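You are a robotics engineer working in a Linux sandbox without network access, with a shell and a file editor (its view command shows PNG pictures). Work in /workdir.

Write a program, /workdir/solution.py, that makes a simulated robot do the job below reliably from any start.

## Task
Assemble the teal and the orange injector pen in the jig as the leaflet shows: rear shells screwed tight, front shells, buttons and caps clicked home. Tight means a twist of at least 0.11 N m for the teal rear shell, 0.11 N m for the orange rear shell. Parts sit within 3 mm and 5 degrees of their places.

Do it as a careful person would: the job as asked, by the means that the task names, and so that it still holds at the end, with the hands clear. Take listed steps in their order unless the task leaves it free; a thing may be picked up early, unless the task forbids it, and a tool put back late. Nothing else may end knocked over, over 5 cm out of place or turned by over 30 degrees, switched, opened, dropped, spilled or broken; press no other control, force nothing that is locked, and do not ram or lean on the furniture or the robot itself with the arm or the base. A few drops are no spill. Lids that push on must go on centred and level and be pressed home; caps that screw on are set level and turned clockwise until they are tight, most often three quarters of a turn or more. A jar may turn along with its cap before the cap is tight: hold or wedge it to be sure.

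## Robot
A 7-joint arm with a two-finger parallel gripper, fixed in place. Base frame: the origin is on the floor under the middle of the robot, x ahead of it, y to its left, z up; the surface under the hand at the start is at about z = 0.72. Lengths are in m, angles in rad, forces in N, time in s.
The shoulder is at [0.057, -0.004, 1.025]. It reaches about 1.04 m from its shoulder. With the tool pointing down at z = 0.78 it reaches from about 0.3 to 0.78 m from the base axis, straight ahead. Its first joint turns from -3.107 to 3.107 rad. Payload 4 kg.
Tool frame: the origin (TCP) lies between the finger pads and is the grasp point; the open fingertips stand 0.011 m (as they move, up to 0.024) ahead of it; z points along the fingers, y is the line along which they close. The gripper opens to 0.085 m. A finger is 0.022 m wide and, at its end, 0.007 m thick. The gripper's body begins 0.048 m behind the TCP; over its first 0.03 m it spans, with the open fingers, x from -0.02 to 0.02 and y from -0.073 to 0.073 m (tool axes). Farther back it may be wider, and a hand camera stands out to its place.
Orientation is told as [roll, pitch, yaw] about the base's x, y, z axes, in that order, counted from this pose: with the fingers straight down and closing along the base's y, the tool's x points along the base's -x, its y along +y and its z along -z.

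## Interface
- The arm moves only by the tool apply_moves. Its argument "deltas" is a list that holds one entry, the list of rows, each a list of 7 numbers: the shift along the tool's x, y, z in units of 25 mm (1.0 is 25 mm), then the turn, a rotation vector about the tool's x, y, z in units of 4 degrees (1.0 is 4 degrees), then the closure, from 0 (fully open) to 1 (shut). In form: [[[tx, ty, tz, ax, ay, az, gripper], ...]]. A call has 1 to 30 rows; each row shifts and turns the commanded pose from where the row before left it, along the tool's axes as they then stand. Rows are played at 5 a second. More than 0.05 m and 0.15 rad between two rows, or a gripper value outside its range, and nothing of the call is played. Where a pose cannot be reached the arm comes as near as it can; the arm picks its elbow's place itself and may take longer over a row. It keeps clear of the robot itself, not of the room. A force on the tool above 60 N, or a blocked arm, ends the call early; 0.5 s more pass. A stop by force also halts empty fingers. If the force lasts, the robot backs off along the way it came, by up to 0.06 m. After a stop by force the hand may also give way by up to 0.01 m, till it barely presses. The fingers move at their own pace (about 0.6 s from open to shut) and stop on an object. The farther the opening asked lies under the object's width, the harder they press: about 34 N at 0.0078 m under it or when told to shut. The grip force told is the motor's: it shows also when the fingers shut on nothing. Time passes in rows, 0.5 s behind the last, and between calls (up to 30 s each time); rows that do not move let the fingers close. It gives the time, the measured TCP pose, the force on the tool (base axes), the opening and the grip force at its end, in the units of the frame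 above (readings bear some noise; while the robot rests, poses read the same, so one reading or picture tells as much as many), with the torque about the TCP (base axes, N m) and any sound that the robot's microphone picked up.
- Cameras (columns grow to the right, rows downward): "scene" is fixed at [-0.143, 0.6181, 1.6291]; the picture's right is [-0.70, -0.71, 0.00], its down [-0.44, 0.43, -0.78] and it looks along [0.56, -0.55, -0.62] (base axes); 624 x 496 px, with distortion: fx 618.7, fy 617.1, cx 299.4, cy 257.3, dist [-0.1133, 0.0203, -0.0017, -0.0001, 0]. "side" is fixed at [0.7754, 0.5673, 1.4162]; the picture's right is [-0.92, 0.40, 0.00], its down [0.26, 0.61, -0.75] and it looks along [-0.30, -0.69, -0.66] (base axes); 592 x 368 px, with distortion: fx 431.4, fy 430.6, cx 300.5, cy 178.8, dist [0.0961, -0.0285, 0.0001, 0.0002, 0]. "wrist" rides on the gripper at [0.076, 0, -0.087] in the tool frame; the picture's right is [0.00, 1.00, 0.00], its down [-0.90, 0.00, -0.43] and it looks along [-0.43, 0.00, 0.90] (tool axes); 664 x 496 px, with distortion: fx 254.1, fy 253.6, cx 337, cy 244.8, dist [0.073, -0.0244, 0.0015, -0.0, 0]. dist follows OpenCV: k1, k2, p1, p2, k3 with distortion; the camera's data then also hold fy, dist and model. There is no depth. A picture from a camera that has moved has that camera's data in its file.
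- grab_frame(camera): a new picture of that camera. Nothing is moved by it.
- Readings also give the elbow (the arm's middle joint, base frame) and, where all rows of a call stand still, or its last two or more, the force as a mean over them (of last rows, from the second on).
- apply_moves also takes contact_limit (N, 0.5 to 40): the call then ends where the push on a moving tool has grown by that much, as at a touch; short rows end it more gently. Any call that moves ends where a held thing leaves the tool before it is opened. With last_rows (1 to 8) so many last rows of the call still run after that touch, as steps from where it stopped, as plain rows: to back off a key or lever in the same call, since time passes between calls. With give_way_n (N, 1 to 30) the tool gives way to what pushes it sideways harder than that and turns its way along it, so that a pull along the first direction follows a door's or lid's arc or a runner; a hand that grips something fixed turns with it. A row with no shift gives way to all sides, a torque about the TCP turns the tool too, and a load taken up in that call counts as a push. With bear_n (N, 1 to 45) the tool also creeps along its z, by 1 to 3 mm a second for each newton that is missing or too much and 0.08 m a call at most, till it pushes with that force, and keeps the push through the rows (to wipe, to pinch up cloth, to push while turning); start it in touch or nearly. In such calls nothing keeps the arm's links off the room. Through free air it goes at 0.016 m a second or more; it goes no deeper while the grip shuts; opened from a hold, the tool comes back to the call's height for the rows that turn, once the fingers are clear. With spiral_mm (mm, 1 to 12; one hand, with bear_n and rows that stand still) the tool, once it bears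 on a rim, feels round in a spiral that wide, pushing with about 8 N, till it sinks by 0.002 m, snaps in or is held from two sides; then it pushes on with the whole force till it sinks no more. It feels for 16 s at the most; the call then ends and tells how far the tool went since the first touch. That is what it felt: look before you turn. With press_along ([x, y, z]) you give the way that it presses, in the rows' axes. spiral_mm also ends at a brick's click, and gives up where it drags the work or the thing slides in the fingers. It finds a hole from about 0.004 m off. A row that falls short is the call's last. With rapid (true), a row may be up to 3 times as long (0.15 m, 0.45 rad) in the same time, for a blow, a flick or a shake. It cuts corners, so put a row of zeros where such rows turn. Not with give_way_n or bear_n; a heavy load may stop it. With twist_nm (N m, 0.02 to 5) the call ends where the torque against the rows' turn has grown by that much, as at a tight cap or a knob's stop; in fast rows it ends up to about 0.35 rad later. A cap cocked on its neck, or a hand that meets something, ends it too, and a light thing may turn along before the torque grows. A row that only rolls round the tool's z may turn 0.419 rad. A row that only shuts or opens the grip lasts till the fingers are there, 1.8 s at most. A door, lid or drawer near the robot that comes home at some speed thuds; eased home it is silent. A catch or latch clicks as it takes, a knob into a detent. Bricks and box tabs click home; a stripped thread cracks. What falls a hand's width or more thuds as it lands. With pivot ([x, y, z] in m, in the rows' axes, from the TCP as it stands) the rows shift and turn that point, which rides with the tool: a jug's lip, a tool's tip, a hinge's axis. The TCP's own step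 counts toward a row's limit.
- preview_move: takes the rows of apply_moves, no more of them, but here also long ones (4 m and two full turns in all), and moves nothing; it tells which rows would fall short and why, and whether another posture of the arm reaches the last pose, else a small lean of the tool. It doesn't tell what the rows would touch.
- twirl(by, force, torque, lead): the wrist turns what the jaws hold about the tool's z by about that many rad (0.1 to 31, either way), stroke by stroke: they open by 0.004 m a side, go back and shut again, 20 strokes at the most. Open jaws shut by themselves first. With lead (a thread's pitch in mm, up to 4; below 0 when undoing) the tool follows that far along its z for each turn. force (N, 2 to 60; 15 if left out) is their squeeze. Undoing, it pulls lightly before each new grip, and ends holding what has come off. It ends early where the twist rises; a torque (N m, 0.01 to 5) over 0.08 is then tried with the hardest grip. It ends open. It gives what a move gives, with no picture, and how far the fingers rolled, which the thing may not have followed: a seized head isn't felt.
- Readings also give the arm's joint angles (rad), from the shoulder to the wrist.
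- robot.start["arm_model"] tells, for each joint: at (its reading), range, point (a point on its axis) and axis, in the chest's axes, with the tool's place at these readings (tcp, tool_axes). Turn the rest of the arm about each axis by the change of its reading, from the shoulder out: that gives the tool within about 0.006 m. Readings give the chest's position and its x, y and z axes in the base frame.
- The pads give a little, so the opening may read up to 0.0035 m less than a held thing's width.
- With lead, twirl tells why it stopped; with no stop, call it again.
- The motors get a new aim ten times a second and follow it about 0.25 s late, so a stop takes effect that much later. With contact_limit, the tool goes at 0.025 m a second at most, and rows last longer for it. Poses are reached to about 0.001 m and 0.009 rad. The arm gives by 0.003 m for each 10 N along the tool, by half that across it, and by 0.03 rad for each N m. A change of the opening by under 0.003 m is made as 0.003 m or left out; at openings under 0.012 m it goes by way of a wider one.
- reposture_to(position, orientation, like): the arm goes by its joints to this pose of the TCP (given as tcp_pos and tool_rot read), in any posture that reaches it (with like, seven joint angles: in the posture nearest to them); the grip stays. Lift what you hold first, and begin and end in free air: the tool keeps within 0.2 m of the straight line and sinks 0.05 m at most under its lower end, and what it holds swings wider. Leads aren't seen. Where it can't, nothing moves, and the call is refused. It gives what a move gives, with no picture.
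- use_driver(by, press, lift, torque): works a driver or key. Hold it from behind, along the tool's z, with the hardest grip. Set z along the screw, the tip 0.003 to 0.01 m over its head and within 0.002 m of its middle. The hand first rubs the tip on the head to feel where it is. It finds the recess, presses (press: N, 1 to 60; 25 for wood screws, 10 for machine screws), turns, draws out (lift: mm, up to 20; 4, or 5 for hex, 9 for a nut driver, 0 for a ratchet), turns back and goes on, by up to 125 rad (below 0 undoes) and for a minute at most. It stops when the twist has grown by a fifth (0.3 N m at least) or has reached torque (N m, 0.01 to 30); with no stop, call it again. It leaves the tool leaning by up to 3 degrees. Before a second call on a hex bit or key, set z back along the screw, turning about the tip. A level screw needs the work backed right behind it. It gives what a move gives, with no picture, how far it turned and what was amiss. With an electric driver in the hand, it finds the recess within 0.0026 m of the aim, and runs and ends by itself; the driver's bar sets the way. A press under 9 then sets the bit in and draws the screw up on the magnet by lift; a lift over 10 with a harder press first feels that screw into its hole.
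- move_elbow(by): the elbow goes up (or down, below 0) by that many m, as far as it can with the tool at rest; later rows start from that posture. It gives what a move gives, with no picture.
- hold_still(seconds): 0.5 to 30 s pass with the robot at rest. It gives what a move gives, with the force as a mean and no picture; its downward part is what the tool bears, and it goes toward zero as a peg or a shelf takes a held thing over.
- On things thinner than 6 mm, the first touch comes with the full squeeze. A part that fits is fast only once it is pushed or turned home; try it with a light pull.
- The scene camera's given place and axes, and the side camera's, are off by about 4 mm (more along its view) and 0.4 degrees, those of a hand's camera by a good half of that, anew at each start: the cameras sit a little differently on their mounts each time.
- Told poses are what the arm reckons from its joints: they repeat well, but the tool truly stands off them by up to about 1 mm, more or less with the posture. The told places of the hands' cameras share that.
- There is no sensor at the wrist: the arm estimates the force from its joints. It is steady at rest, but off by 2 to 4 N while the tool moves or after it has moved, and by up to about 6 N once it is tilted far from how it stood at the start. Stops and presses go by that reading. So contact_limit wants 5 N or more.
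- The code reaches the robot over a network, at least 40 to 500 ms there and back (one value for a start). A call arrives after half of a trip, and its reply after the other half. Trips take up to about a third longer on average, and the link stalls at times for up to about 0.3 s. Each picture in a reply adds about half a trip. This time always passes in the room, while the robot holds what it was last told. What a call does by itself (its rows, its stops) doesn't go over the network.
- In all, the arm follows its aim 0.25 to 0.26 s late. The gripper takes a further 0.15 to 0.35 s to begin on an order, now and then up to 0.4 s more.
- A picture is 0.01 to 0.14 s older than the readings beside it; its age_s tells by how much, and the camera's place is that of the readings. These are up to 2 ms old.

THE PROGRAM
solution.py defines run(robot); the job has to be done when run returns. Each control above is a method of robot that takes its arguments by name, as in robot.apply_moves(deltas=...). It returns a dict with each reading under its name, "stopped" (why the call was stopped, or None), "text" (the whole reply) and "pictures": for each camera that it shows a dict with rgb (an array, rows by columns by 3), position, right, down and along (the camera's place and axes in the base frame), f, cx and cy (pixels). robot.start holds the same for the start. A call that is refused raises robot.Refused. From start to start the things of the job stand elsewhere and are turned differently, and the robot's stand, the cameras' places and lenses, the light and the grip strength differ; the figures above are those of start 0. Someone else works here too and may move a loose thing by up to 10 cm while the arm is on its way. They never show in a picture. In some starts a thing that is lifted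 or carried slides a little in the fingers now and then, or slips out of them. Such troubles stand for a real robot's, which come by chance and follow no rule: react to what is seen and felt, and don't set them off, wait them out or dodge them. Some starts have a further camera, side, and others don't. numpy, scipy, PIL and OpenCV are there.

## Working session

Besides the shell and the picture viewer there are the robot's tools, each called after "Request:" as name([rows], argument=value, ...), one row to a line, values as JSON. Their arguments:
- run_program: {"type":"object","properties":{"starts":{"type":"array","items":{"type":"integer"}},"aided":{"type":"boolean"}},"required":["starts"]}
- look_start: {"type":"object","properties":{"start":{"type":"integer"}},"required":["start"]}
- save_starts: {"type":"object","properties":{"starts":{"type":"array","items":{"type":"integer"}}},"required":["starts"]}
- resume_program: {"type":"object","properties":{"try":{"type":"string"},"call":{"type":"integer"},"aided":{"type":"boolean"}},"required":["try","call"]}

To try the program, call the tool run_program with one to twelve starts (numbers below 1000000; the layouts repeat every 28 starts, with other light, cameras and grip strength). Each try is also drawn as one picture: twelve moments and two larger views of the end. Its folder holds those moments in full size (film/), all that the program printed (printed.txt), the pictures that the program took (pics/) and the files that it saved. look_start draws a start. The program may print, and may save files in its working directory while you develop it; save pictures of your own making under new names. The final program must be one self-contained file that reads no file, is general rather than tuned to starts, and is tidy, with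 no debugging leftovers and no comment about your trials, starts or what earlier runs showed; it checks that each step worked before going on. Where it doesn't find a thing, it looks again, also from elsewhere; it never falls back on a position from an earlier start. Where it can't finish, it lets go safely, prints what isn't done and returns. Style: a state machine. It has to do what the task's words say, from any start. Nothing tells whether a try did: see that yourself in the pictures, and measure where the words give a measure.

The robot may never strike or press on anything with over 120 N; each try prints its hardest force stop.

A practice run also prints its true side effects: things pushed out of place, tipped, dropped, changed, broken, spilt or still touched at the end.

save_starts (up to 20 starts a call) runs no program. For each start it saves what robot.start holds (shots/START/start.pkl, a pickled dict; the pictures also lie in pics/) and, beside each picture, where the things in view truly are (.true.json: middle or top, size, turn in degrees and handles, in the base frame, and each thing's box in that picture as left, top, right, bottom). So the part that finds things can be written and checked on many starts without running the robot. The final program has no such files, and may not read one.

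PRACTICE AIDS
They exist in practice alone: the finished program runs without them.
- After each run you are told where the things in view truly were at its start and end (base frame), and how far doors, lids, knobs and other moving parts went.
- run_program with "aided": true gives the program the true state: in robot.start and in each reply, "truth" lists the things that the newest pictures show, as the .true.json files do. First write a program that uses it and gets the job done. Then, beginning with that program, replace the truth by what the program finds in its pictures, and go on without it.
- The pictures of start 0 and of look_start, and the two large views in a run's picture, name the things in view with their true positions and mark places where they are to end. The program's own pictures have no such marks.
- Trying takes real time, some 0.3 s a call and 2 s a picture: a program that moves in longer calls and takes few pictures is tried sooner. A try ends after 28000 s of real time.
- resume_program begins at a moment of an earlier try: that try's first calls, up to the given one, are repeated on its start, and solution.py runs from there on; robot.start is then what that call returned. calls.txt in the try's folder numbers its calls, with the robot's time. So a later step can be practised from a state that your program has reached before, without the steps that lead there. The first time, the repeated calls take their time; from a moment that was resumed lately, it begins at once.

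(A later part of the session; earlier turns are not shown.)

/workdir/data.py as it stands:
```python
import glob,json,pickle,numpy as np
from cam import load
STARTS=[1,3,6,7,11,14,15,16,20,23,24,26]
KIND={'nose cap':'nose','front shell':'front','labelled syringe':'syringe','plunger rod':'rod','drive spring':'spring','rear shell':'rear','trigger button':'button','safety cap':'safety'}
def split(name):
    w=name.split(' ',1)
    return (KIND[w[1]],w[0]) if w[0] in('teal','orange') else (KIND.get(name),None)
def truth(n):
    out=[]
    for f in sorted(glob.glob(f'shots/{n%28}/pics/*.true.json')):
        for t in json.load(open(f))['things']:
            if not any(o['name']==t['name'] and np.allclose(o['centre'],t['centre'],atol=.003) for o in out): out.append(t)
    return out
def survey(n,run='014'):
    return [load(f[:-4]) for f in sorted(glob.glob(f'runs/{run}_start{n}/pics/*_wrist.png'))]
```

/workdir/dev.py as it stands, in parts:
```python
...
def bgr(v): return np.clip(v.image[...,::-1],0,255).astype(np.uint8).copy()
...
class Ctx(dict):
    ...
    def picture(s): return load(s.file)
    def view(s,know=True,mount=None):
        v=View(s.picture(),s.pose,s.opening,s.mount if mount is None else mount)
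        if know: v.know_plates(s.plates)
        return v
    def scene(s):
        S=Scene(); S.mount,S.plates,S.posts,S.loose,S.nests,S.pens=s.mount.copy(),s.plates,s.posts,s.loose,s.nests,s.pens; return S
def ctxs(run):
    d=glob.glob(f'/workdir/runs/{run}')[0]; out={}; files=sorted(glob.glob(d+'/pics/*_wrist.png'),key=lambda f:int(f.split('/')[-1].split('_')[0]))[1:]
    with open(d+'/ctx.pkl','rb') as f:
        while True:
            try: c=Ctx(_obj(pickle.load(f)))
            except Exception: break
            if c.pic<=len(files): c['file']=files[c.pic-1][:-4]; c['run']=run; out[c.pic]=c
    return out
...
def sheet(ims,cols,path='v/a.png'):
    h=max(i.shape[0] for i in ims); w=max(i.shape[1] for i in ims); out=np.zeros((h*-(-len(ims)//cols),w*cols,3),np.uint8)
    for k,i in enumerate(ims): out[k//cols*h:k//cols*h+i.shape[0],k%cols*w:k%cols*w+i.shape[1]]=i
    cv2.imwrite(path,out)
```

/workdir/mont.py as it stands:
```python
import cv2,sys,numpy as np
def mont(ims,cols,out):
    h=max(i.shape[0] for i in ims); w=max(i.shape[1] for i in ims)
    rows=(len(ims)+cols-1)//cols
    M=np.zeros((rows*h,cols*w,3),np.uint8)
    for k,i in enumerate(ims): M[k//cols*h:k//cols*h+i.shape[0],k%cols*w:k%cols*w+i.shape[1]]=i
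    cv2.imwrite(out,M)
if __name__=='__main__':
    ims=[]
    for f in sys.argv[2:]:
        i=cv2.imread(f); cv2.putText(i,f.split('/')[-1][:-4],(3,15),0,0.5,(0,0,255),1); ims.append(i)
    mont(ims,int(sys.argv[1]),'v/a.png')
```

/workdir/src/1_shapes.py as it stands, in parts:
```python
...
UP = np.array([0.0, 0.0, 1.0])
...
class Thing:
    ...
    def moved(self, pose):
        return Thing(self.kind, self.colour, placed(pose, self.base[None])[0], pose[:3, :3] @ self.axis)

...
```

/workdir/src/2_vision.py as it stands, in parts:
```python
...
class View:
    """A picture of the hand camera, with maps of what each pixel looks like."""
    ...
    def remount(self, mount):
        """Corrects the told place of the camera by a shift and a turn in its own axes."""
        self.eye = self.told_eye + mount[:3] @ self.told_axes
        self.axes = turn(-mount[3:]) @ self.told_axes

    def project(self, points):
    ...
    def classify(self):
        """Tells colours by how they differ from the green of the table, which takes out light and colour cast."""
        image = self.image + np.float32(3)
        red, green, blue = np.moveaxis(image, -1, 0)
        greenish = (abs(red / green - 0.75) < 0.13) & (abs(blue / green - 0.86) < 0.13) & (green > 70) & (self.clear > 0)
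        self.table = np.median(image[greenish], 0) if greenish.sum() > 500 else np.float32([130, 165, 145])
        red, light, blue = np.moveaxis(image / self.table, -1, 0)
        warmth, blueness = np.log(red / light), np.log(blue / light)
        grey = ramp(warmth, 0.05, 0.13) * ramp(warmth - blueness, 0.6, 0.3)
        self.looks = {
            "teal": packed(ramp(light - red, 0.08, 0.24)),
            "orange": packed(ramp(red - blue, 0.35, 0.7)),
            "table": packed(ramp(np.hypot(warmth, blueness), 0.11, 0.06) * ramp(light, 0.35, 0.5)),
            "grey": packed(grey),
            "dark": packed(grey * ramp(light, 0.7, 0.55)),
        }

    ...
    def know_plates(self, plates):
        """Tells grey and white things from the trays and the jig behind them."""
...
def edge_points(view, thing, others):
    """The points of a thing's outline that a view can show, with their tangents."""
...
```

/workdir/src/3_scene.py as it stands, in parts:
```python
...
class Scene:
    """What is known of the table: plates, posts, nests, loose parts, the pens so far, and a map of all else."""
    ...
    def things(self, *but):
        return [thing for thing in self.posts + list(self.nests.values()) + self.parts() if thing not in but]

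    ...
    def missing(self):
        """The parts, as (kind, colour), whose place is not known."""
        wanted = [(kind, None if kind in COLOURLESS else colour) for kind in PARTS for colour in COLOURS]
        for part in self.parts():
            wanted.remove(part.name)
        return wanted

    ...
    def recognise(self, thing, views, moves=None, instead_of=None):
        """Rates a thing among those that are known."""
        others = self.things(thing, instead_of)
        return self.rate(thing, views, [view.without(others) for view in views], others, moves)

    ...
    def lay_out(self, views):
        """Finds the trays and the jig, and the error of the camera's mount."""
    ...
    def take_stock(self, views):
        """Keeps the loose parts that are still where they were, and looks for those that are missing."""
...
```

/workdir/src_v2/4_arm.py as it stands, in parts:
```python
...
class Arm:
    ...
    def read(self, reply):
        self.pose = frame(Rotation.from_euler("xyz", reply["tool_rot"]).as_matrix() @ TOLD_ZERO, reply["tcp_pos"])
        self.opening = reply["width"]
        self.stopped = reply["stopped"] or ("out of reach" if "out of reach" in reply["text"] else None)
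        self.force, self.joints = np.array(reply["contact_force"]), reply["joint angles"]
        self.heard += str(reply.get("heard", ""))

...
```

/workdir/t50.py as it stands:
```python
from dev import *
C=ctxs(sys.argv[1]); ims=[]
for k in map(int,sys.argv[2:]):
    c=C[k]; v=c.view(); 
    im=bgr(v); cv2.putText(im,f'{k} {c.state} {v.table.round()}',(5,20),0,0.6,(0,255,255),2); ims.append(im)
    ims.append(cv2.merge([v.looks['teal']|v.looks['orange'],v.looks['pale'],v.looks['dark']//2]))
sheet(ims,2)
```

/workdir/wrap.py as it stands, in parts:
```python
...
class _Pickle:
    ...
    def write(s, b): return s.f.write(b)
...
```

View /workdir/v/a.png

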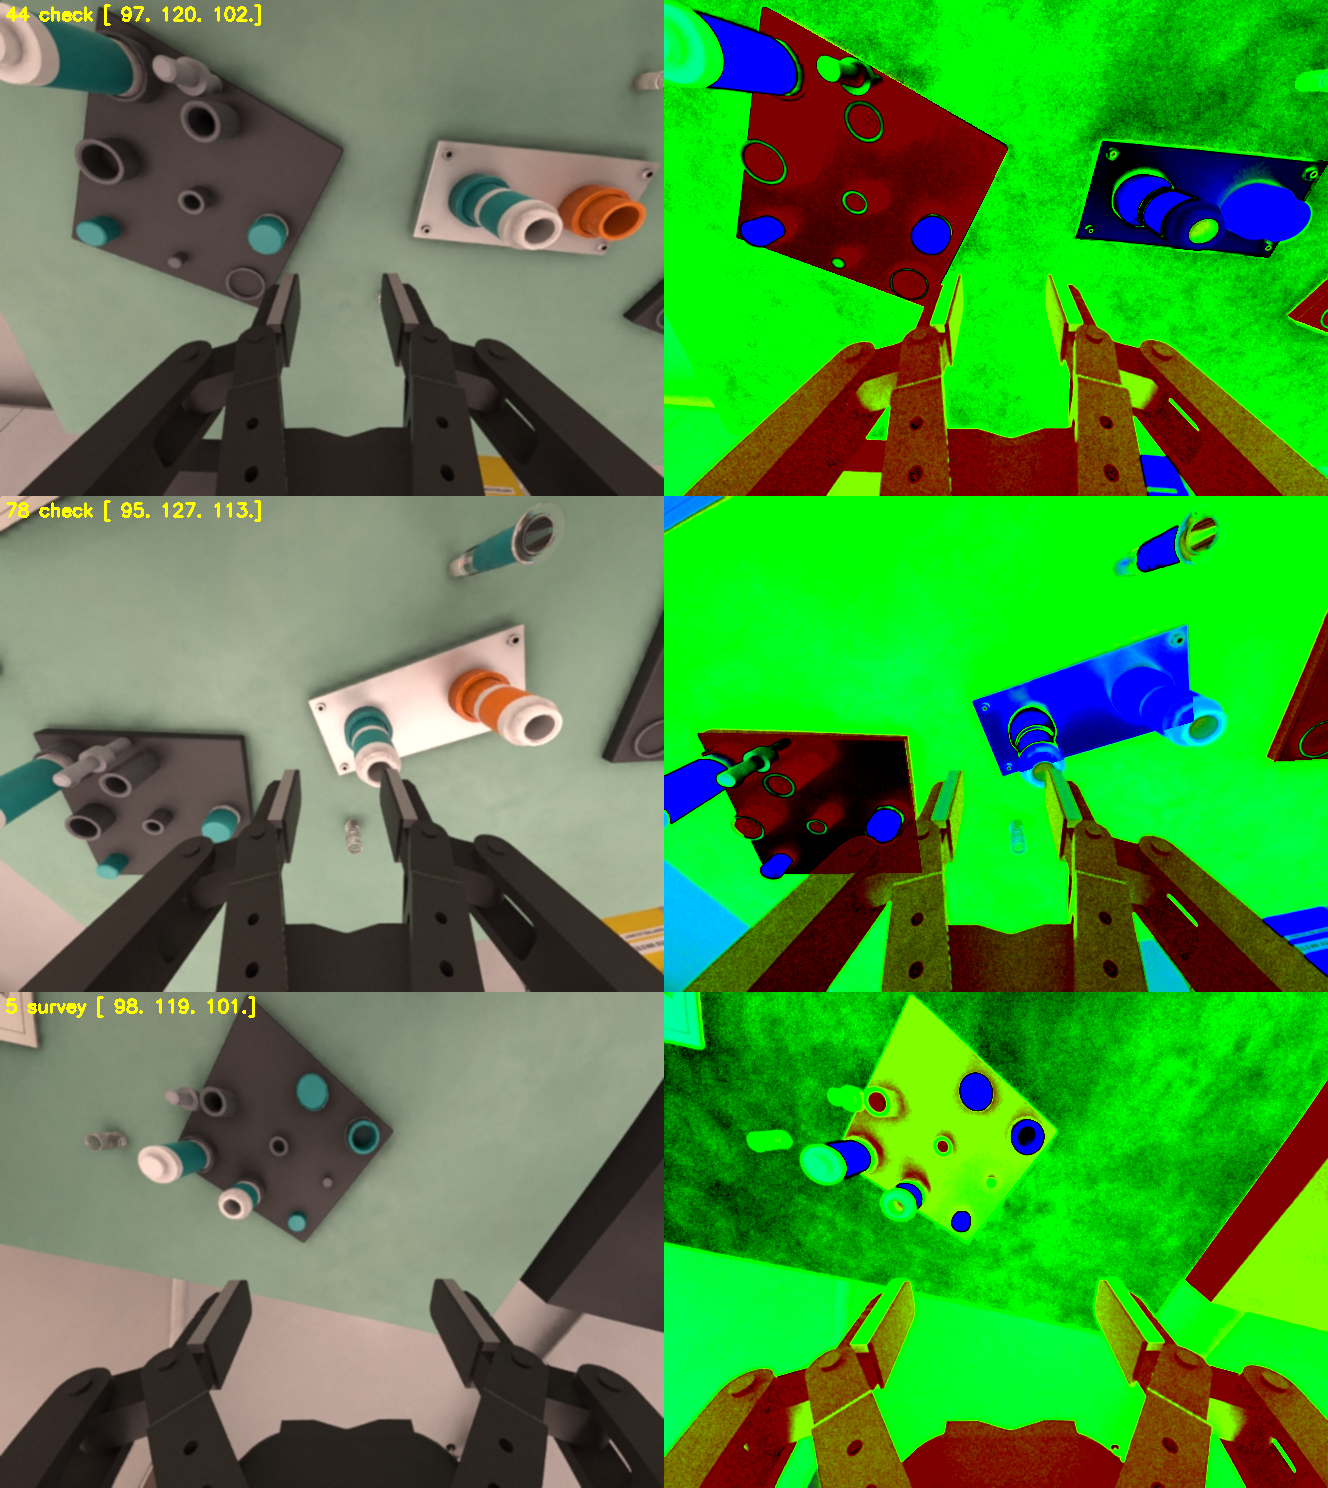

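```bash
cd /workdir && ls shots | wc -l; ls shots | tr '\n' ' '; cat > t51.py <<'E'
from dev import *
import os
def mode(rgb):
    image=cv2.GaussianBlur(rgb,(0,0),1.5)[::3,::3].reshape(-1,3)+np.float32(3)
    w=np.log(image[:,0]/image[:,1]); b=np.log(image[:,2]/image[:,1])
    ok=(w+b<-0.08)&(w>-0.7)&(image[:,1]>60)
    H,e1,e2=np.histogram2d(w[ok],b[ok],bins=[np.arange(-0.7,0.3,0.01)]*2)
    H=cv2.GaussianBlur(H,(0,0),2); i,j=np.unravel_index(H.argmax(),H.shape)
    m=np.hypot(w-e1[i]-.005,b-e2[j]-.005)<0.06
    return np.median(w[m]),np.median(b[m]),np.median(image[m,1]),m.mean()
rows=[]
for d in sorted(glob.glob('runs/02[267]_*')):
    fs=sorted(glob.glob(d+'/pics/*_wrist.png'),key=lambda f:int(f.split('/')[-1].split('_')[0]))[1::6]
    M=np.array([mode(cv2.imread(f)[...,::-1].copy()) for f in fs])
    print(d,len(M),'w',np.percentile(M[:,0],[0,50,100]).round(2),'b',np.percentile(M[:,1],[0,50,100]).round(2),'g',np.percentile(M[:,2],[0,50,100]).round(),'share',M[:,3].min().round(2))
M=np.array([mode(cv2.imread(f)[...,::-1].copy()) for f in sorted(glob.glob('shots/*/pics/*wrist.png'))])
print(len(M)); print(np.percentile(M,[0,5,25,50,75,95,100],axis=0).round(2))
E
OMP_NUM_THREADS=1 python3 t51.py
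```

```text
28
0 1 10 11 12 13 14 15 16 17 18 19 2 20 21 22 23 24 25 26 27 3 4 5 6 7 8 9 runs/022_start1 22 w [-0.23 -0.22 -0.22] b [-0.16 -0.15 -0.14] g [166. 180. 200.] share 0.24
runs/022_start15 21 w [-0.22 -0.21 -0.2 ] b [-0.12 -0.11 -0.11] g [124. 144. 162.] share 0.28
runs/022_start16 21 w [-0.28 -0.26 -0.25] b [-0.14 -0.13 -0.12] g [152. 172. 199.] share 0.24
runs/022_start17 25 w [-0.23 -0.22 -0.21] b [-0.12 -0.11 -0.1 ] g [162. 184. 219.] share 0.22
runs/022_start20 47 w [-0.21 -0.19 -0.18] b [-0.19 -0.18 -0.17] g [119. 145. 162.] share 0.3
runs/022_start23 21 w [-0.22 -0.21 -0.21] b [-0.17 -0.16 -0.15] g [142. 156. 174.] share 0.14
runs/022_start24 48 w [-0.28 -0.25 -0.25] b [-0.14 -0.12 -0.12] g [135. 158. 190.] share 0.26
runs/022_start26 21 w [-0.25 -0.24 -0.24] b [-0.12 -0.12 -0.11] g [151. 171. 190.] share 0.36
runs/022_start3 20 w [-0.26 -0.24 -0.23] b [-0.11 -0.11 -0.1 ] g [161. 187. 214.] share 0.28
runs/022_start6 21 w [-0.27 -0.25 -0.25] b [-0.16 -0.15 -0.15] g [154. 171. 195.] share 0.29
runs/026_start1021 20 w [-0.21 -0.2  -0.19] b [-0.12 -0.12 -0.11] g [156. 171. 191.] share 0.29
runs/026_start104 30 w [-0.21 -0.19 -0.18] b [-0.19 -0.17 -0.16] g [143. 185. 201.] share 0.32
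runs/026_start1122 24 w [-0.34 -0.32 -0.3 ] b [-0.09 -0.07 -0.06] g [146. 168. 207.] share 0.16
runs/026_start1225 27 w [-0.28 -0.26 -0.25] b [-0.12 -0.1  -0.09] g [117. 142. 154.] share 0.19
runs/026_start205 24 w [-0.23 -0.21 -0.21] b [-0.18 -0.16 -0.15] g [134. 162. 190.] share 0.33
runs/026_start308 20 w [-0.29 -0.27 -0.26] b [-0.07 -0.07 -0.06] g [145. 168. 178.] share 0.24
runs/026_start409 34 w [-0.25 -0.23 -0.23] b [-0.14 -0.13 -0.12] g [143. 165. 183.] share 0.33
runs/026_start510 22 w [-0.28 -0.27 -0.26] b [-0.09 -0.08 -0.07] g [142. 161. 176.] share 0.29
runs/026_start612 21 w [-0.16 -0.14 -0.14] b [-0.18 -0.17 -0.16] g [148. 159. 184.] share 0.26
runs/026_start713 20 w [-0.3  -0.28 -0.27] b [-0.1  -0.09 -0.09] g [145. 160. 178.] share 0.29
runs/026_start818 23 w [-0.26 -0.25 -0.24] b [-0.12 -0.11 -0.1 ] g [125. 153. 172.] share 0.28
runs/026_start919 22 w [-0.27 -0.25 -0.24] b [-0.13 -0.12 -0.11] g [156. 167. 198.] share 0.14
runs/027_start2804 21 w [-0.37 -0.35 -0.1 ] b [-0.06 -0.04  0.  ] g [144. 176. 199.] share 0.28
runs/027_start2833 19 w [-0.25 -0.24 -0.23] b [-0.15 -0.14 -0.14] g [159. 182. 198.] share 0.28
runs/027_start2863 22 w [-0.22 -0.2  -0.2 ] b [-0.13 -0.12 -0.12] g [145. 162. 174.] share 0.19
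runs/027_start2892 20 w [-0.29 -0.27 -0.26] b [-0.14 -0.13 -0.12] g [126. 146. 164.] share 0.28
runs/027_start2922 20 w [-0.26 -0.24 -0.24] b [-0.07 -0.06 -0.06] g [154. 174. 205.] share 0.26
runs/027_start2951 22 w [-0.29 -0.27 -0.27] b [-0.07 -0.07 -0.06] g [155. 184. 203.] share 0.23
runs/027_start2980 25 w [-0.24 -0.22 -0.21] b [-0.17 -0.14 -0.14] g [124. 142. 158.] share 0.11
runs/027_start3010 64 w [-0.1  -0.09 -0.08] b [-0.18 -0.17 -0.16] g [140. 154. 174.] share 0.11
runs/027_start3042 20 w [-0.26 -0.25 -0.24] b [-0.09 -0.09 -0.08] g [120. 137. 151.] share 0.3
runs/027_start3071 21 w [-0.33 -0.31 -0.3 ] b [-0.05 -0.05 -0.04] g [147. 160. 180.] share 0.34
runs/027_start3102 19 w [-0.31 -0.29 -0.29] b [-0.13 -0.11 -0.11] g [138. 165. 190.] share 0.38
runs/027_start3133 20 w [-0.3  -0.28 -0.28] b [-0.09 -0.09 -0.08] g [156. 172. 187.] share 0.33
28
[[-2.9000e-01 -1.8000e-01  1.4600e+02  2.3000e-01]
 [-2.8000e-01 -1.6000e-01  1.4635e+02  2.7000e-01]
 [-2.6000e-01 -1.4000e-01  1.6000e+02  3.8000e-01]
 [-2.4000e-01 -1.2000e-01  1.6950e+02  4.7000e-01]
 [-2.2000e-01 -1.1000e-01  1.7700e+02  5.3000e-01]
 [-2.0000e-01 -9.0000e-02  1.9260e+02  6.1000e-01]
 [-1.8000e-01 -7.0000e-02  2.1200e+02  6.2000e-01]]
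```

```bash
cd /workdir && python3 - <<'E'
p='src/2_vision.py'; s=open(p).read()
old=s[s.index("        red, green, blue = np.moveaxis(image, -1, 0)\n"):s.index("        red, light, blue = np.moveaxis(image / self.table")]
new='''        red, green, blue = np.moveaxis(image, -1, 0)
        greenish = (red * blue < 0.84 * green ** 2) & (np.minimum(red, blue) > 0.55 * green) & (green > 70) & (self.clear > 0)
        self.table = np.median(image[greenish], 0) if greenish.sum() > 500 else np.float32([130, 165, 145])
'''
s=s.replace(old,new); open(p,'w').write(s)
E
cat reg.py; cat > t52.py <<'E'
# redo the first survey of a run offline, optionally with an extra cast
from dev import *
def survey_of(run,gain=(1,1,1)):
    C=ctxs(run); ks=[k for k in C if C[k].state=='survey' and C[k].call<70]
    S=Scene(); views=[]
    for k in ks:
        p=C[k].picture(); p['rgb']=np.uint8((p['rgb']*np.array(gain)).clip(0,255)); views.append(View(p,C[k].pose,C[k].opening,S.mount))
    first=views[:19]
    if not S.lay_out(first): print('no layout'); return
    for v in views: v.remount(S.mount); v.know_plates(S.plates)
    S.take_stock(views[:23])
    print(run,gain,'table',views[4].table.round(),'missing',S.missing(),'mount',(S.mount*1e3).round(1))
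    print('   ',' '.join(f"{p.kind[:4]}{(p.colour or '')[:1]}:{S.recognise(p,views[:23]):.2f}{'' if p.upright else 'L'}" for p in S.loose),flush=True)
    return S
if __name__=='__main__':
    for g in eval(sys.argv[2]) if len(sys.argv)>2 else [(1,1,1)]: survey_of(sys.argv[1],g)
E
nproc; OMP_NUM_THREADS=1 python3 t52.py 027_start3010 "[(1,1,1),(1.12,1,0.93)]" & OMP_NUM_THREADS=1 python3 t52.py 027_start2804 "[(1,1,1),(0.9,1,1.07)]" & wait; OMP_NUM_THREADS=1 python3 t50.py 027_start3010 44 78 5
```

```text
from dev import *
from multiprocessing import Pool
def views_of(key):
    if key[:3]=='014':
        n=int(key.split('start')[1]); return [view_of(p) for p in survey(n)[1:]],n
    C=ctxs(key); S=[c for c in C.values() if c.state=='survey'][:19]
    return [c.view(False,np.zeros(6)) for c in S],int(key.split('start')[1])
def one(key):
    cv2.setNumThreads(1); t0=time.process_time(); views,n=views_of(key); S=Scene()
    if not S.lay_out(views): return f'{key} NO LAYOUT'
    [v.know_plates(S.plates) for v in views]; S.take_stock(views); S.map_clutter(views); out=[]; T=true_things(truth(n))
    def match(p): return [t for t in T if (t.kind,t.colour)==(p.kind,p.colour) and np.linalg.norm(t.centre-p.centre)<.006 and (t.tilt>45)==(abs(p.axis[2])<.5) and p.axis[2]>-.5]
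    for t in T:
        if not any(t in match(p) for p in S.loose):
            u=Thing(t.kind,t.colour,t.base.copy(),UP.copy()); r=S.rate(u,views,[v.without(S.posts+list(S.nests.values())) for v in views],[]); out.append(f'MISS {t} {np.round(t.centre*1e3)} would {r:.2f} {u.dbg}')
    out+=[f'FALSE {p} {np.round(p.centre*1e3)} {np.round(p.axis,1)} {p.score:.2f} {p.dbg}' for p in S.loose if not match(p)]
    good=[p for p in S.loose if match(p)]; low=min(good,key=lambda p:p.score); err=max(good,key=lambda p:np.linalg.norm(match(p)[0].centre-p.centre))
    fal=[(s,p) for s,p in S.rated if not match(p) and not any(overlap(p,q) for q in good)]; f=max(fal,key=lambda r:r[0]) if fal else None
    pickle.dump(S.clutter,open(f'v/clut{n%28}.pkl','wb'))
    return f"{key} {time.process_time()-t0:.0f}s low {low} {low.score:.2f} err {err} {np.linalg.norm(match(err)[0].centre-err.centre)*1e3:.1f} false {f and (round(f[0],2),str(f[1]),np.round(f[1].centre*1e3).tolist())} "+' '.join('\n     '+o for o in out)
if __name__=='__main__':
    keys=[d[5:] for a in sys.argv[1:] for d in sorted(glob.glob('runs/'+a))]
    with Pool(2) as P:
        for r in P.imap(one,keys): print(r.replace('np.float64',''),flush=True)
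2
027_start2804 (1, 1, 1) table [124. 177. 169.] missing [] mount [ 0.1 -1.3  0.4  0.7  1.  -3.6]
    trigo:0.76 trigt:0.74 noseo:0.72 safeo:0.69 safet:0.67 noset:0.68 syrio:0.67 reart:0.68 rearo:0.67 frono:0.61 syrit:0.60 front:0.58 plun:0.65 spri:0.55 spri:0.51 plun:0.50
027_start3010 (1, 1, 1) table [143. 157. 133.] missing [] mount [-1.8 -1.   0.7 -1.   3.8  5.5]
    safeo:0.77 noseo:0.79 trigo:0.83 safet:0.70 syrio:0.71 rearo:0.73 trigt:0.67 reart:0.71 noset:0.66 frono:0.67 syrit:0.64 front:0.62 spri:0.59 plun:0.57 spri:0.53 plun:0.50
027_start2804 (0.9, 1, 1.07) table [112. 177. 180.] missing [] mount [ 0.1 -1.3  0.3  0.7  1.  -3.6]
    trigo:0.76 trigt:0.74 noseo:0.71 safet:0.67 safeo:0.68 noset:0.68 syrio:0.67 reart:0.66 rearo:0.67 frono:0.61 syrit:0.60 front:0.58 plun:0.65 spri:0.55 spri:0.51 plun:0.50
027_start3010 (1.12, 1, 0.93) table [159. 157. 123.] missing [] mount [-1.7 -0.9  0.7 -0.9  3.7  5.4]
    noseo:0.78 safeo:0.74 trigo:0.83 safet:0.70 syrio:0.71 trigt:0.68 rearo:0.71 noset:0.66 frono:0.67 syrit:0.65 reart:0.68 front:0.62 spri:0.60 plun:0.57 spri:0.54 plun:0.51
```

View /workdir/v/a.png

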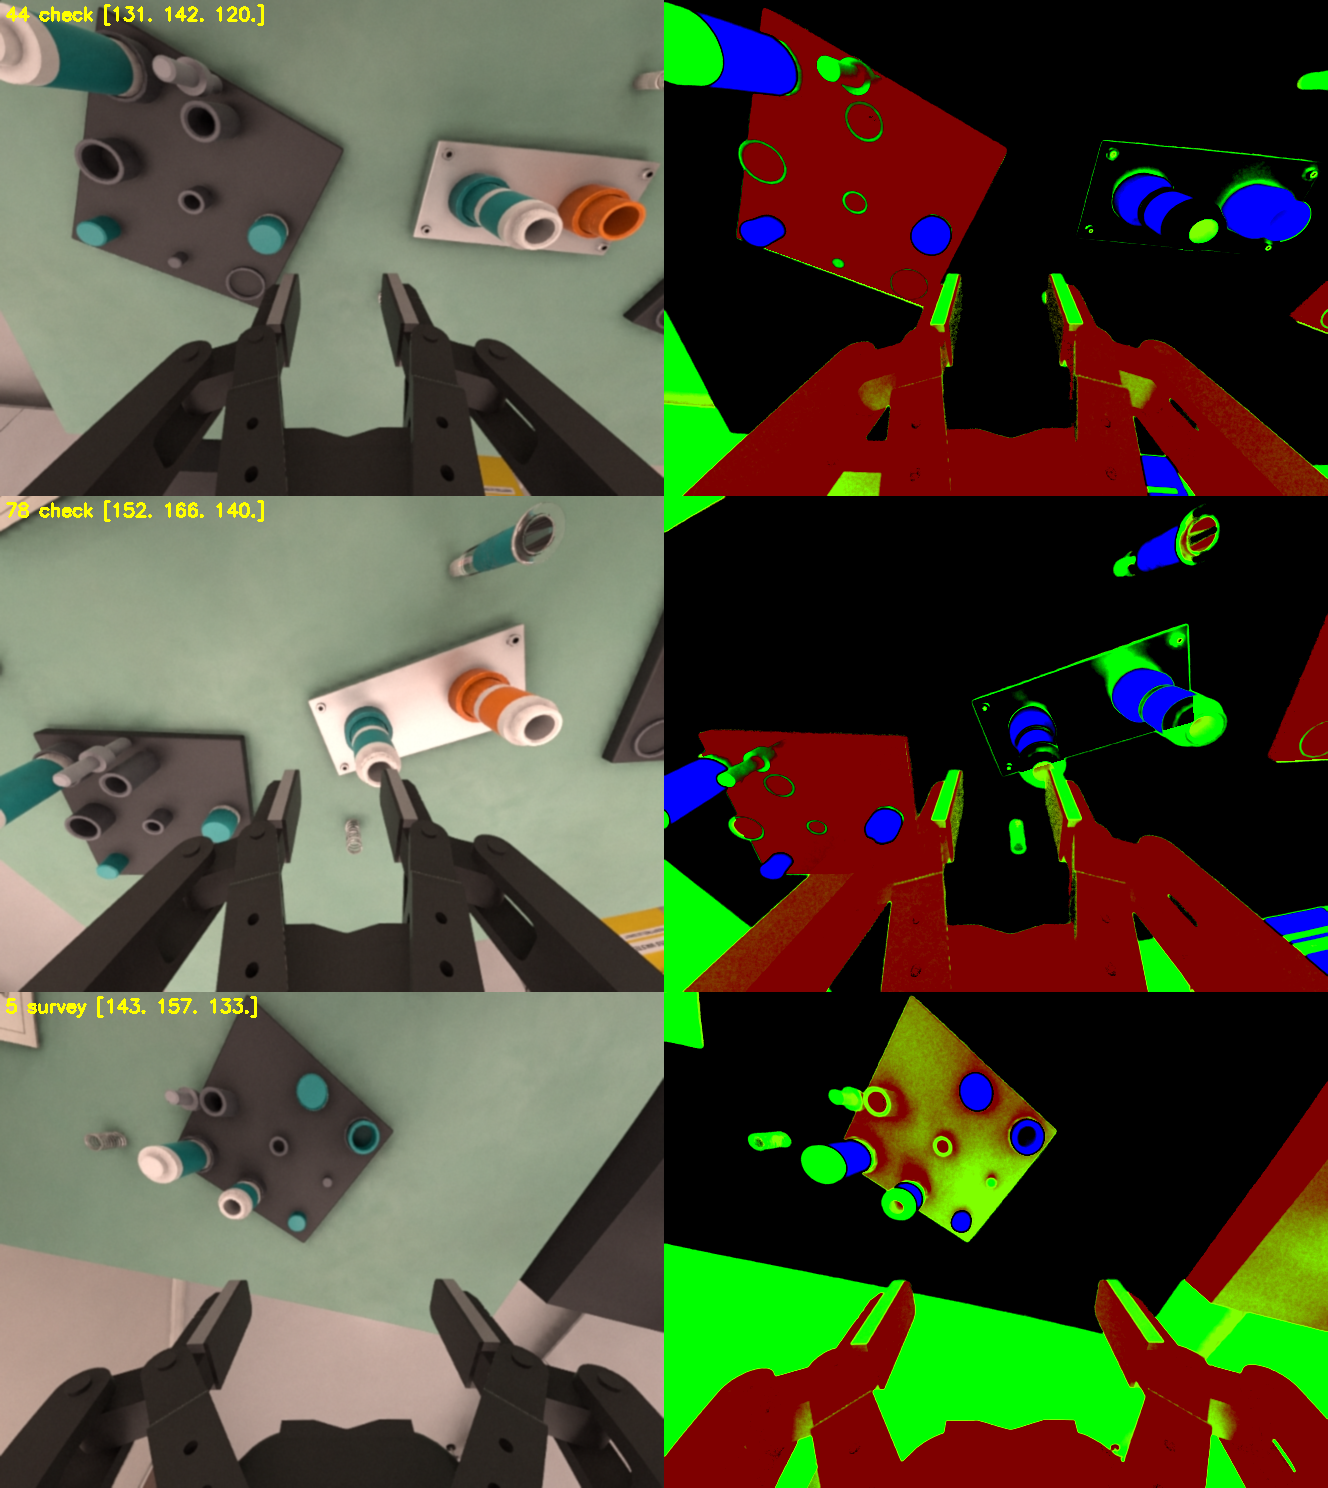

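Request:
save_starts(starts=[500001,500002,500003,500004,500005,500006,500007,500008,500009,500010,500011,500012,500013,500014,500015,500016,500017,500018,500019,500020])

```text
shots/500001: start.pkl, pics/000_scene.true.json, pics/000_wrist.true.json, pics/000_side.true.json
shots/500002: start.pkl, pics/000_scene.true.json, pics/000_wrist.true.json, pics/000_side.true.json
shots/500003: start.pkl, pics/000_scene.true.json, pics/000_wrist.true.json, pics/000_side.true.json
shots/500004: start.pkl, pics/000_scene.true.json, pics/000_wrist.true.json, pics/000_side.true.json
shots/500005: start.pkl, pics/000_scene.true.json, pics/000_wrist.true.json, pics/000_side.true.json
shots/500006: start.pkl, pics/000_scene.true.json, pics/000_wrist.true.json, pics/000_side.true.json
shots/500007: start.pkl, pics/000_scene.true.json, pics/000_wrist.true.json, pics/000_side.true.json
shots/500008: start.pkl, pics/000_scene.true.json, pics/000_wrist.true.json, pics/000_side.true.json
shots/500009: start.pkl, pics/000_scene.true.json, pics/000_wrist.true.json, pics/000_side.true.json
shots/500010: start.pkl, pics/000_scene.true.json, pics/000_wrist.true.json, pics/000_side.true.json
shots/500011: start.pkl, pics/000_scene.true.json, pics/000_wrist.true.json, pics/000_side.true.json
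shots/500012: start.pkl, pics/000_scene.true.json, pics/000_wrist.true.json, pics/000_side.true.json
shots/500013: start.pkl, pics/000_scene.true.json, pics/000_wrist.true.json, pics/000_side.true.json
shots/500014: start.pkl, pics/000_scene.true.json, pics/000_wrist.true.json, pics/000_side.true.json
shots/500015: start.pkl, pics/000_scene.true.json, pics/000_wrist.true.json, pics/000_side.true.json
shots/500016: start.pkl, pics/000_scene.true.json, pics/000_wrist.true.json, pics/000_side.true.json
shots/500017: start.pkl, pics/000_scene.true.json, pics/000_wrist.true.json, pics/000_side.true.json
shots/500018: start.pkl, pics/000_scene.true.json, pics/000_wrist.true.json, pics/000_side.true.json
shots/500019: start.pkl, pics/000_scene.true.json, pics/000_wrist.true.json, pics/000_side.true.json
shots/500020: start.pkl, pics/000_scene.true.json, pics/000_wrist.true.json, pics/000_side.true.json
```

Request:
save_starts(starts=[500021,500022,500023,500024,500025,500026,500027,500028,500029,500030,500031,500032,500033,500034,500035,500036,500037,500038,500039,500040])

```text
shots/500021: start.pkl, pics/000_scene.true.json, pics/000_wrist.true.json, pics/000_side.true.json
shots/500022: start.pkl, pics/000_scene.true.json, pics/000_wrist.true.json, pics/000_side.true.json
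shots/500023: start.pkl, pics/000_scene.true.json, pics/000_wrist.true.json, pics/000_side.true.json
shots/500024: start.pkl, pics/000_scene.true.json, pics/000_wrist.true.json, pics/000_side.true.json
shots/500025: start.pkl, pics/000_scene.true.json, pics/000_wrist.true.json, pics/000_side.true.json
shots/500026: start.pkl, pics/000_scene.true.json, pics/000_wrist.true.json, pics/000_side.true.json
shots/500027: start.pkl, pics/000_scene.true.json, pics/000_wrist.true.json, pics/000_side.true.json
shots/500028: start.pkl, pics/000_scene.true.json, pics/000_wrist.true.json, pics/000_side.true.json
shots/500029: start.pkl, pics/000_scene.true.json, pics/000_wrist.true.json, pics/000_side.true.json
shots/500030: start.pkl, pics/000_scene.true.json, pics/000_wrist.true.json, pics/000_side.true.json
shots/500031: start.pkl, pics/000_scene.true.json, pics/000_wrist.true.json, pics/000_side.true.json
shots/500032: start.pkl, pics/000_scene.true.json, pics/000_wrist.true.json, pics/000_side.true.json
shots/500033: start.pkl, pics/000_scene.true.json, pics/000_wrist.true.json, pics/000_side.true.json
shots/500034: start.pkl, pics/000_scene.true.json, pics/000_wrist.true.json, pics/000_side.true.json
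shots/500035: start.pkl, pics/000_scene.true.json, pics/000_wrist.true.json, pics/000_side.true.json
shots/500036: start.pkl, pics/000_scene.true.json, pics/000_wrist.true.json, pics/000_side.true.json
shots/500037: start.pkl, pics/000_scene.true.json, pics/000_wrist.true.json, pics/000_side.true.json
shots/500038: start.pkl, pics/000_scene.true.json, pics/000_wrist.true.json, pics/000_side.true.json
shots/500039: start.pkl, pics/000_scene.true.json, pics/000_wrist.true.json, pics/000_side.true.json
shots/500040: start.pkl, pics/000_scene.true.json, pics/000_wrist.true.json, pics/000_side.true.json
```

Request:
save_starts(starts=[500041,500042,500043,500044,500045,500046,500047,500048,500049,500050,500051,500052,500053,500054,500055,500056,500057,500058,500059,500060])

```text
shots/500041: start.pkl, pics/000_scene.true.json, pics/000_wrist.true.json, pics/000_side.true.json
shots/500042: start.pkl, pics/000_scene.true.json, pics/000_wrist.true.json, pics/000_side.true.json
shots/500043: start.pkl, pics/000_scene.true.json, pics/000_wrist.true.json, pics/000_side.true.json
shots/500044: start.pkl, pics/000_scene.true.json, pics/000_wrist.true.json, pics/000_side.true.json
shots/500045: start.pkl, pics/000_scene.true.json, pics/000_wrist.true.json, pics/000_side.true.json
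shots/500046: start.pkl, pics/000_scene.true.json, pics/000_wrist.true.json, pics/000_side.true.json
shots/500047: start.pkl, pics/000_scene.true.json, pics/000_wrist.true.json, pics/000_side.true.json
shots/500048: start.pkl, pics/000_scene.true.json, pics/000_wrist.true.json, pics/000_side.true.json
shots/500049: start.pkl, pics/000_scene.true.json, pics/000_wrist.true.json, pics/000_side.true.json
shots/500050: start.pkl, pics/000_scene.true.json, pics/000_wrist.true.json, pics/000_side.true.json
shots/500051: start.pkl, pics/000_scene.true.json, pics/000_wrist.true.json, pics/000_side.true.json
shots/500052: start.pkl, pics/000_scene.true.json, pics/000_wrist.true.json, pics/000_side.true.json
shots/500053: start.pkl, pics/000_scene.true.json, pics/000_wrist.true.json, pics/000_side.true.json
shots/500054: start.pkl, pics/000_scene.true.json, pics/000_wrist.true.json, pics/000_side.true.json
shots/500055: start.pkl, pics/000_scene.true.json, pics/000_wrist.true.json, pics/000_side.true.json
shots/500056: start.pkl, pics/000_scene.true.json, pics/000_wrist.true.json, pics/000_side.true.json
shots/500057: start.pkl, pics/000_scene.true.json, pics/000_wrist.true.json, pics/000_side.true.json
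shots/500058: start.pkl, pics/000_scene.true.json, pics/000_wrist.true.json, pics/000_side.true.json
shots/500059: start.pkl, pics/000_scene.true.json, pics/000_wrist.true.json, pics/000_side.true.json
shots/500060: start.pkl, pics/000_scene.true.json, pics/000_wrist.true.json, pics/000_side.true.json
```

```bash
cd /workdir && grep -v "^$" runs/027_start2980/printed.txt | cut -c1-220 | grep -B28 -A45 "Setback" | grep -v "^     [a-z]"
```

```text
   touch -0.4
      call 334 t 569.0 rows 1 {} p [674.9, -109.7, 898.1] F [1.2, -0.3, 1.3] Mz -0.08 w 16.0 ff 28.6  
      call 335 t 582.6 rows 21 {'bear_n': 38, 'twist_nm': 0.6} p [676.7, -109.8, 897.2] F [-3.0, 1.5, 36.9] Mz -0.05 w 16.0 ff 28.9  
      call 337 t 585.6 rows 1 {} p [675.6, -110.4, 897.8] F [0.4, 0.6, -2.0] Mz -0.03 w 22.4 ff 1.0  
      call 341 t 595.0 rows 2 {'contact_limit': 6} p [675.5, -109.2, 897.8] F [0.5, 0.7, 0.1] Mz -0.15 w 22.4 ff 0.1  stopped in row 2: the force on the tool changed by as much as was asked; the commanded pose now lies o
   touch -0.4
choose [call 342 t 596.2 cpu 99] ('rear shell', 'orange')
   orange rear shell at [708.0, -472.0, 774.0] ax [0.0, 0.0, 1.0] -> [675.0, -199.0, 804.0] ax [0.0, 0.0, 1.0] tilt 30 base [-32.0, 0.0, 67.0] room [12.0, 12.0] drop 0.0 cost 4.3 pick [0.51, -0.14, -0.26] place [0.51, 0.
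approach [call 342 t 596.2 cpu 99] 
      call 343 t 597.9 rows 1 {} p [674.7, -109.5, 923.0] F [-0.1, 1.1, -1.9] Mz -0.12 w 41.6 ff 0.1  
      call 345 t 605.5 rows 1 {} p [703.7, -467.7, 854.2] F [0.6, -0.9, 1.2] Mz -0.07 w 41.6 ff 0.1  
   pic 91 recognise orange rear shell 0.85 (0.9, 0.8, 0.6) base [708.4, -472.4, 732.0]  
   pic 92 recognise orange rear shell 0.84 (0.93, 0.75, 1.3) base [708.5, -472.4, 732.0]  
grasp [call 348 t 607.0 cpu 100] 
      call 349 t 609.8 rows 2 {'contact_limit': 10} p [704.5, -467.7, 805.3] F [0.2, 0.3, -0.7] Mz -0.02 w 41.6 ff 0.0  
      call 350 t 611.5 rows 1 {} p [704.5, -467.7, 805.5] F [0.3, 0.4, -0.6] Mz -0.02 w 28.9 ff 28.3  
lift [call 350 t 611.5 cpu 100] 
   load 2.2
carry [call 351 t 612.6 cpu 100] 
line_up [call 352 t 616.1 cpu 100] 
   pic 93 held 0.63/0.2 0.54/3.3 0.52/4.3 0.48/0.2 now [0.2, 0.0, -0.6] 
   pic 93 pen [677.6, -199.4] 
   pic 94 held 0.63/0.1 0.52/2.0 0.50/4.1 0.48/0.3 now [0.2, 0.0, -0.6] 
   pic 94 pen [679.1, -199.7] 
insert [call 356 t 619.3 cpu 101] 
      call 357 t 622.8 rows 3 {'contact_limit': 8} p [673.9, -199.1, 894.7] F [0.7, 0.1, 0.8] Mz -0.07 w 28.9 ff 28.6  stopped in row 3: the force on the tool changed by as much as was asked; the commanded pose now lies 
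      call 358 t 640.0 rows 8 {'bear_n': 8, 'spiral_mm': 3} p [672.1, -199.6, 893.8] F [0.2, 0.6, 7.1] Mz -0.13 w 28.9 ff 27.7  
      call 360 t 642.1 rows 2 {'contact_limit': 8} p [671.3, -200.7, 892.8] F [-0.8, 0.8, -0.9] Mz -0.15 w 28.9 ff 28.3  stopped in row 2: the force on the tool changed by as much as was asked; the commanded pose now lie
Setback in state insert: the orange rear shell is caught above its place
recover [call 360 t 642.1 cpu 101] 
      call 361 t 642.9 rows 1 {} p [670.5, -200.0, 893.3] F [-0.1, 0.3, -0.9] Mz -0.19 w 28.9 ff 28.2  
carry [call 361 t 642.9 cpu 101] 
line_up [call 362 t 647.3 cpu 101] 
   pic 95 held 0.59/0.5 0.49/0.2 0.49/0.2 0.56/4.1 now [0.2, 0.0, -0.6] 
   pic 96 held 0.55/0.2 0.45/0.4 0.38/4.7 0.50/4.2 now [0.2, 0.0, -0.6] 
insert [call 366 t 650.9 cpu 101] 
      call 367 t 652.7 rows 2 {'contact_limit': 8} p [551.2, -196.8, 794.5] F [-1.6, 0.6, 5.4] Mz 0.04 w 28.9 ff 28.3  
release [call 367 t 652.7 cpu 101] 
      call 368 t 654.3 rows 1 {} p [551.1, -196.9, 794.5] F [-0.8, 0.1, 0.5] Mz 0.05 w 40.9 ff 0.0  
check [call 369 t 655.6 cpu 101] 
   pic 97 recognise orange rear shell 0.77 (0.91, 0.65, 1.0) base [550.9, -199.4, 720.0]  
choose [call 371 t 658.9 cpu 102] ('rear shell', 'orange')
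recover [call 371 t 658.9 cpu 102] 
      call 372 t 660.0 rows 1 {} p [603.8, -102.9, 853.2] F [0.4, 0.9, -1.2] Mz 0.01 w 40.9 ff 0.1  
begin [call 373 t 663.9 cpu 102] 
      call 374 t 665.7 rows 0 reposture_to p [492.7, -84.2, 1030.1] F [0.5, 0.8, -2.1] Mz -0.22 w 40.9 ff 0.1  
      call 375 t 667.1 rows 1 {} p [492.8, -84.0, 1030.1] F [0.7, 0.7, -1.9] Mz -0.21 w 85.1 ff 0.1  
survey [call 375 t 667.1 cpu 102] 
   mount [1.4, 0.6, -2.8, -0.2, -1.0, -0.5] missing [] posts 16
choose [call 421 t 737.8 cpu 117] ('rear shell', 'orange')
   orange rear shell at [551.0, -199.0, 762.0] ax [0.0, 0.0, 1.0] -> [679.0, -200.0, 804.0] ax [0.0, 0.0, 1.0] tilt 0 base [0.0, 0.0, 39.0] room [12.0, 12.0] drop 0.0 cost 1.7 pick [-0.0, 0.0, -0.0] place [-0.0, 0.0, -0.
approach [call 421 t 737.8 cpu 118] 
      call 422 t 747.5 rows 1 {} p [581.6, -253.8, 885.4] F [-0.3, 0.3, -0.4] Mz -0.15 w 40.9 ff 0.0  
   pic 121 recognise orange rear shell 0.79 (0.9, 0.69, 1.0) base [551.2, -199.0, 720.0]  
   pic 122 recognise orange rear shell 0.76 (0.93, 0.62, 2.0) base [551.2, -199.1, 720.0]  
grasp [call 426 t 751.5 cpu 119] 
      call 427 t 755.5 rows 3 {'contact_limit': 10} p [551.7, -199.2, 759.6] F [0.2, 0.4, -1.3] Mz -0.04 w 40.9 ff 0.0  
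      call 428 t 756.9 rows 1 {} p [551.7, -199.2, 759.8] F [0.2, 0.3, -1.1] Mz -0.04 w 28.9 ff 24.1  
lift [call 428 t 756.9 cpu 119] 
   load 0.7
carry [call 429 t 758.1 cpu 119] 
line_up [call 430 t 760.7 cpu 119] 
   pic 123 held 0.67/0.8 0.13/8.9 0.09/19.9 0.52/1.6 now [-0.6, 0.0, 0.3] 
   pic 123 pen [677.3, -199.6] 
   pic 124 held 0.68/0.6 0.15/8.1 0.11/19.4 0.54/1.0 now [-0.6, 0.0, 0.3] 
   pic 124 pen [676.4, -199.4] 
insert [call 434 t 764.1 cpu 120] 
      call 435 t 767.8 rows 3 {'contact_limit': 8} p [676.7, -200.0, 843.7] F [-2.2, 1.2, 3.3] Mz 0.07 w 28.9 ff 23.8  
release [call 435 t 767.8 cpu 120] 
```

```bash
cd /workdir && grep -E " pen \[|^choose" runs/027_start2980/printed.txt | awk '{ if ($1=="choose") printf "\n%s %s %s: ", $(NF-2),$(NF-1),$NF; else printf "%s:%s%s ", $2,$4,$5 }'; echo; cat > t53.py <<'E'
from dev import *
C=ctxs(sys.argv[1]); ims=[]
for k in map(int,sys.argv[2:]):
    c=C[k]; col=c.todo[0][1]; things=[c.nests[col]]+c.pens[col]; v=c.view(False)
    sharp=[t for t in things if t.colour]; s=4
    im=cv2.resize(bgr(v),None,fx=s,fy=s,interpolation=cv2.INTER_CUBIC)
    others=c.scene().things()+([c.held.moved(c.pose)] if c.held else [])
    for t in sharp:
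        P,_=edge_points(v,t,[o for o in others if o is not t])
        for x,y in (v.project(P)+0.5)*s-0.5: cv2.circle(im,(int(round(x)),int(round(y))),1,(255,0,255),-1)
    x,y=np.int32(v.project((things[0].base+UP*.04)[None])[0]*s); im=cv2.copyMakeBorder(im,400,400,400,400,0)[y+100:y+700,x+100:x+700].copy(); cv2.putText(im,f'{k} {c.state}',(5,20),0,0.6,(0,255,255),2); ims.append(im)
sheet(ims,2)
E
OMP_NUM_THREADS=1 python3 t53.py 027_start2980 93 94 123 124
cat > t54.py <<'E'
from dev import *
M=[]
for f in sorted(glob.glob('shots/*/pics/*wrist.png')):
    image=cv2.GaussianBlur(cv2.imread(f)[...,::-1].copy(),(0,0),.6)+np.float32(3); r,g,b=np.moveaxis(image,-1,0)
    ok=(r*b<.84*g*g)&(np.minimum(r,b)>.55*g)&(g>70); t=np.median(image[ok],0); hand=np.median(image[440:490,280:380].reshape(-1,3),0); hand=image[440:490,280:380].reshape(-1,3).mean(0)
    M.append([np.log(t[0]/t[1]),np.log(t[2]/t[1]),np.log(t[0]*t[2]/t[1]**2),t[1],ok.mean(),np.log(hand[0]*hand[2]/hand[1]**2)])
M=np.array(M); print(len(M)); print(np.percentile(M,[0,2,5,25,50,75,95,98,100],axis=0).round(2))
E
python3 t54.py
```

```text
('nose cap', 'teal'): 
('nose cap', 'teal'): 31:[674.9,-109.3] 32:[674.9,-109.2] 
('nose cap', 'orange'): 36:[675.0,-199.2] 37:[675.1,-199.2] 
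('front shell', 'teal'): 41:[674.9,-109.2] 42:[675.0,-109.2] 
('front shell', 'teal'): 44:[674.9,-109.3] 
('front shell', 'orange'): 47:[675.2,-199.4] 48:[675.1,-199.4] 
('front shell', 'orange'): 50:[675.2,-199.1] 
73] ('syringe', 'teal'): 53:[675.0,-109.2] 54:[675.0,-109.3] 
77] ('syringe', 'orange'): 58:[675.1,-199.2] 59:[675.2,-199.2] 
('plunger rod', 'teal'): 63:[675.2,-109.3] 64:[675.2,-109.3] 
('plunger rod', 'orange'): 68:[675.3,-199.3] 69:[675.4,-199.2] 
85] ('spring', 'teal'): 75:[675.2,-109.3] 76:[675.3,-109.4] 
89] ('spring', 'orange'): 82:[675.5,-199.3] 83:[675.5,-199.3] 
('rear shell', 'teal'): 87:[675.3,-109.3] 88:[675.3,-109.3] 
('rear shell', 'teal'): 90:[675.3,-109.4] 
('rear shell', 'orange'): 93:[677.6,-199.4] 94:[679.1,-199.7] 
('rear shell', 'orange'): 
('rear shell', 'orange'): 123:[677.3,-199.6] 124:[676.4,-199.4] 
('rear shell', 'orange'): 126:[675.9,-199.3] 
('trigger button', 'teal'): 129:[675.4,-109.1] 130:[675.3,-109.1] 
('trigger button', 'teal'): 132:[675.1,-109.1] 
('trigger button', 'orange'): 135:[675.8,-199.5] 136:[675.7,-199.6] 
('safety cap', 'teal'): 140:[675.2,-109.1] 141:[675.1,-109.1] 
('safety cap', 'teal'): 143:[675.3,-109.1] 
('safety cap', 'orange'): 146:[675.7,-199.7] 147:[675.7,-199.7] 
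('safety cap', 'orange'): 149:[675.7,-199.7] 
1053.1 cpu 135]: 
88
[[-3.2000e-01 -1.8000e-01 -4.1000e-01  1.3900e+02  1.8000e-01 -1.5000e-01]
 [-3.0000e-01 -1.8000e-01 -4.1000e-01  1.4600e+02  2.3000e-01 -1.3000e-01]
 [-2.8000e-01 -1.6000e-01 -4.0000e-01  1.4700e+02  2.7000e-01 -1.1000e-01]
 [-2.5000e-01 -1.4000e-01 -3.8000e-01  1.6000e+02  4.4000e-01 -7.0000e-02]
 [-2.4000e-01 -1.2000e-01 -3.5000e-01  1.6950e+02  5.1000e-01 -4.0000e-02]
 [-2.2000e-01 -1.0000e-01 -3.3000e-01  1.7800e+02  5.5000e-01 -2.0000e-02]
 [-2.0000e-01 -7.0000e-02 -3.2000e-01  1.9400e+02  6.0000e-01  1.0000e-02]
 [-1.8000e-01 -5.0000e-02 -3.0000e-01  2.0952e+02  6.3000e-01  2.0000e-02]
 [-1.7000e-01 -4.0000e-02 -2.9000e-01  2.2000e+02  6.4000e-01  5.0000e-02]]
```

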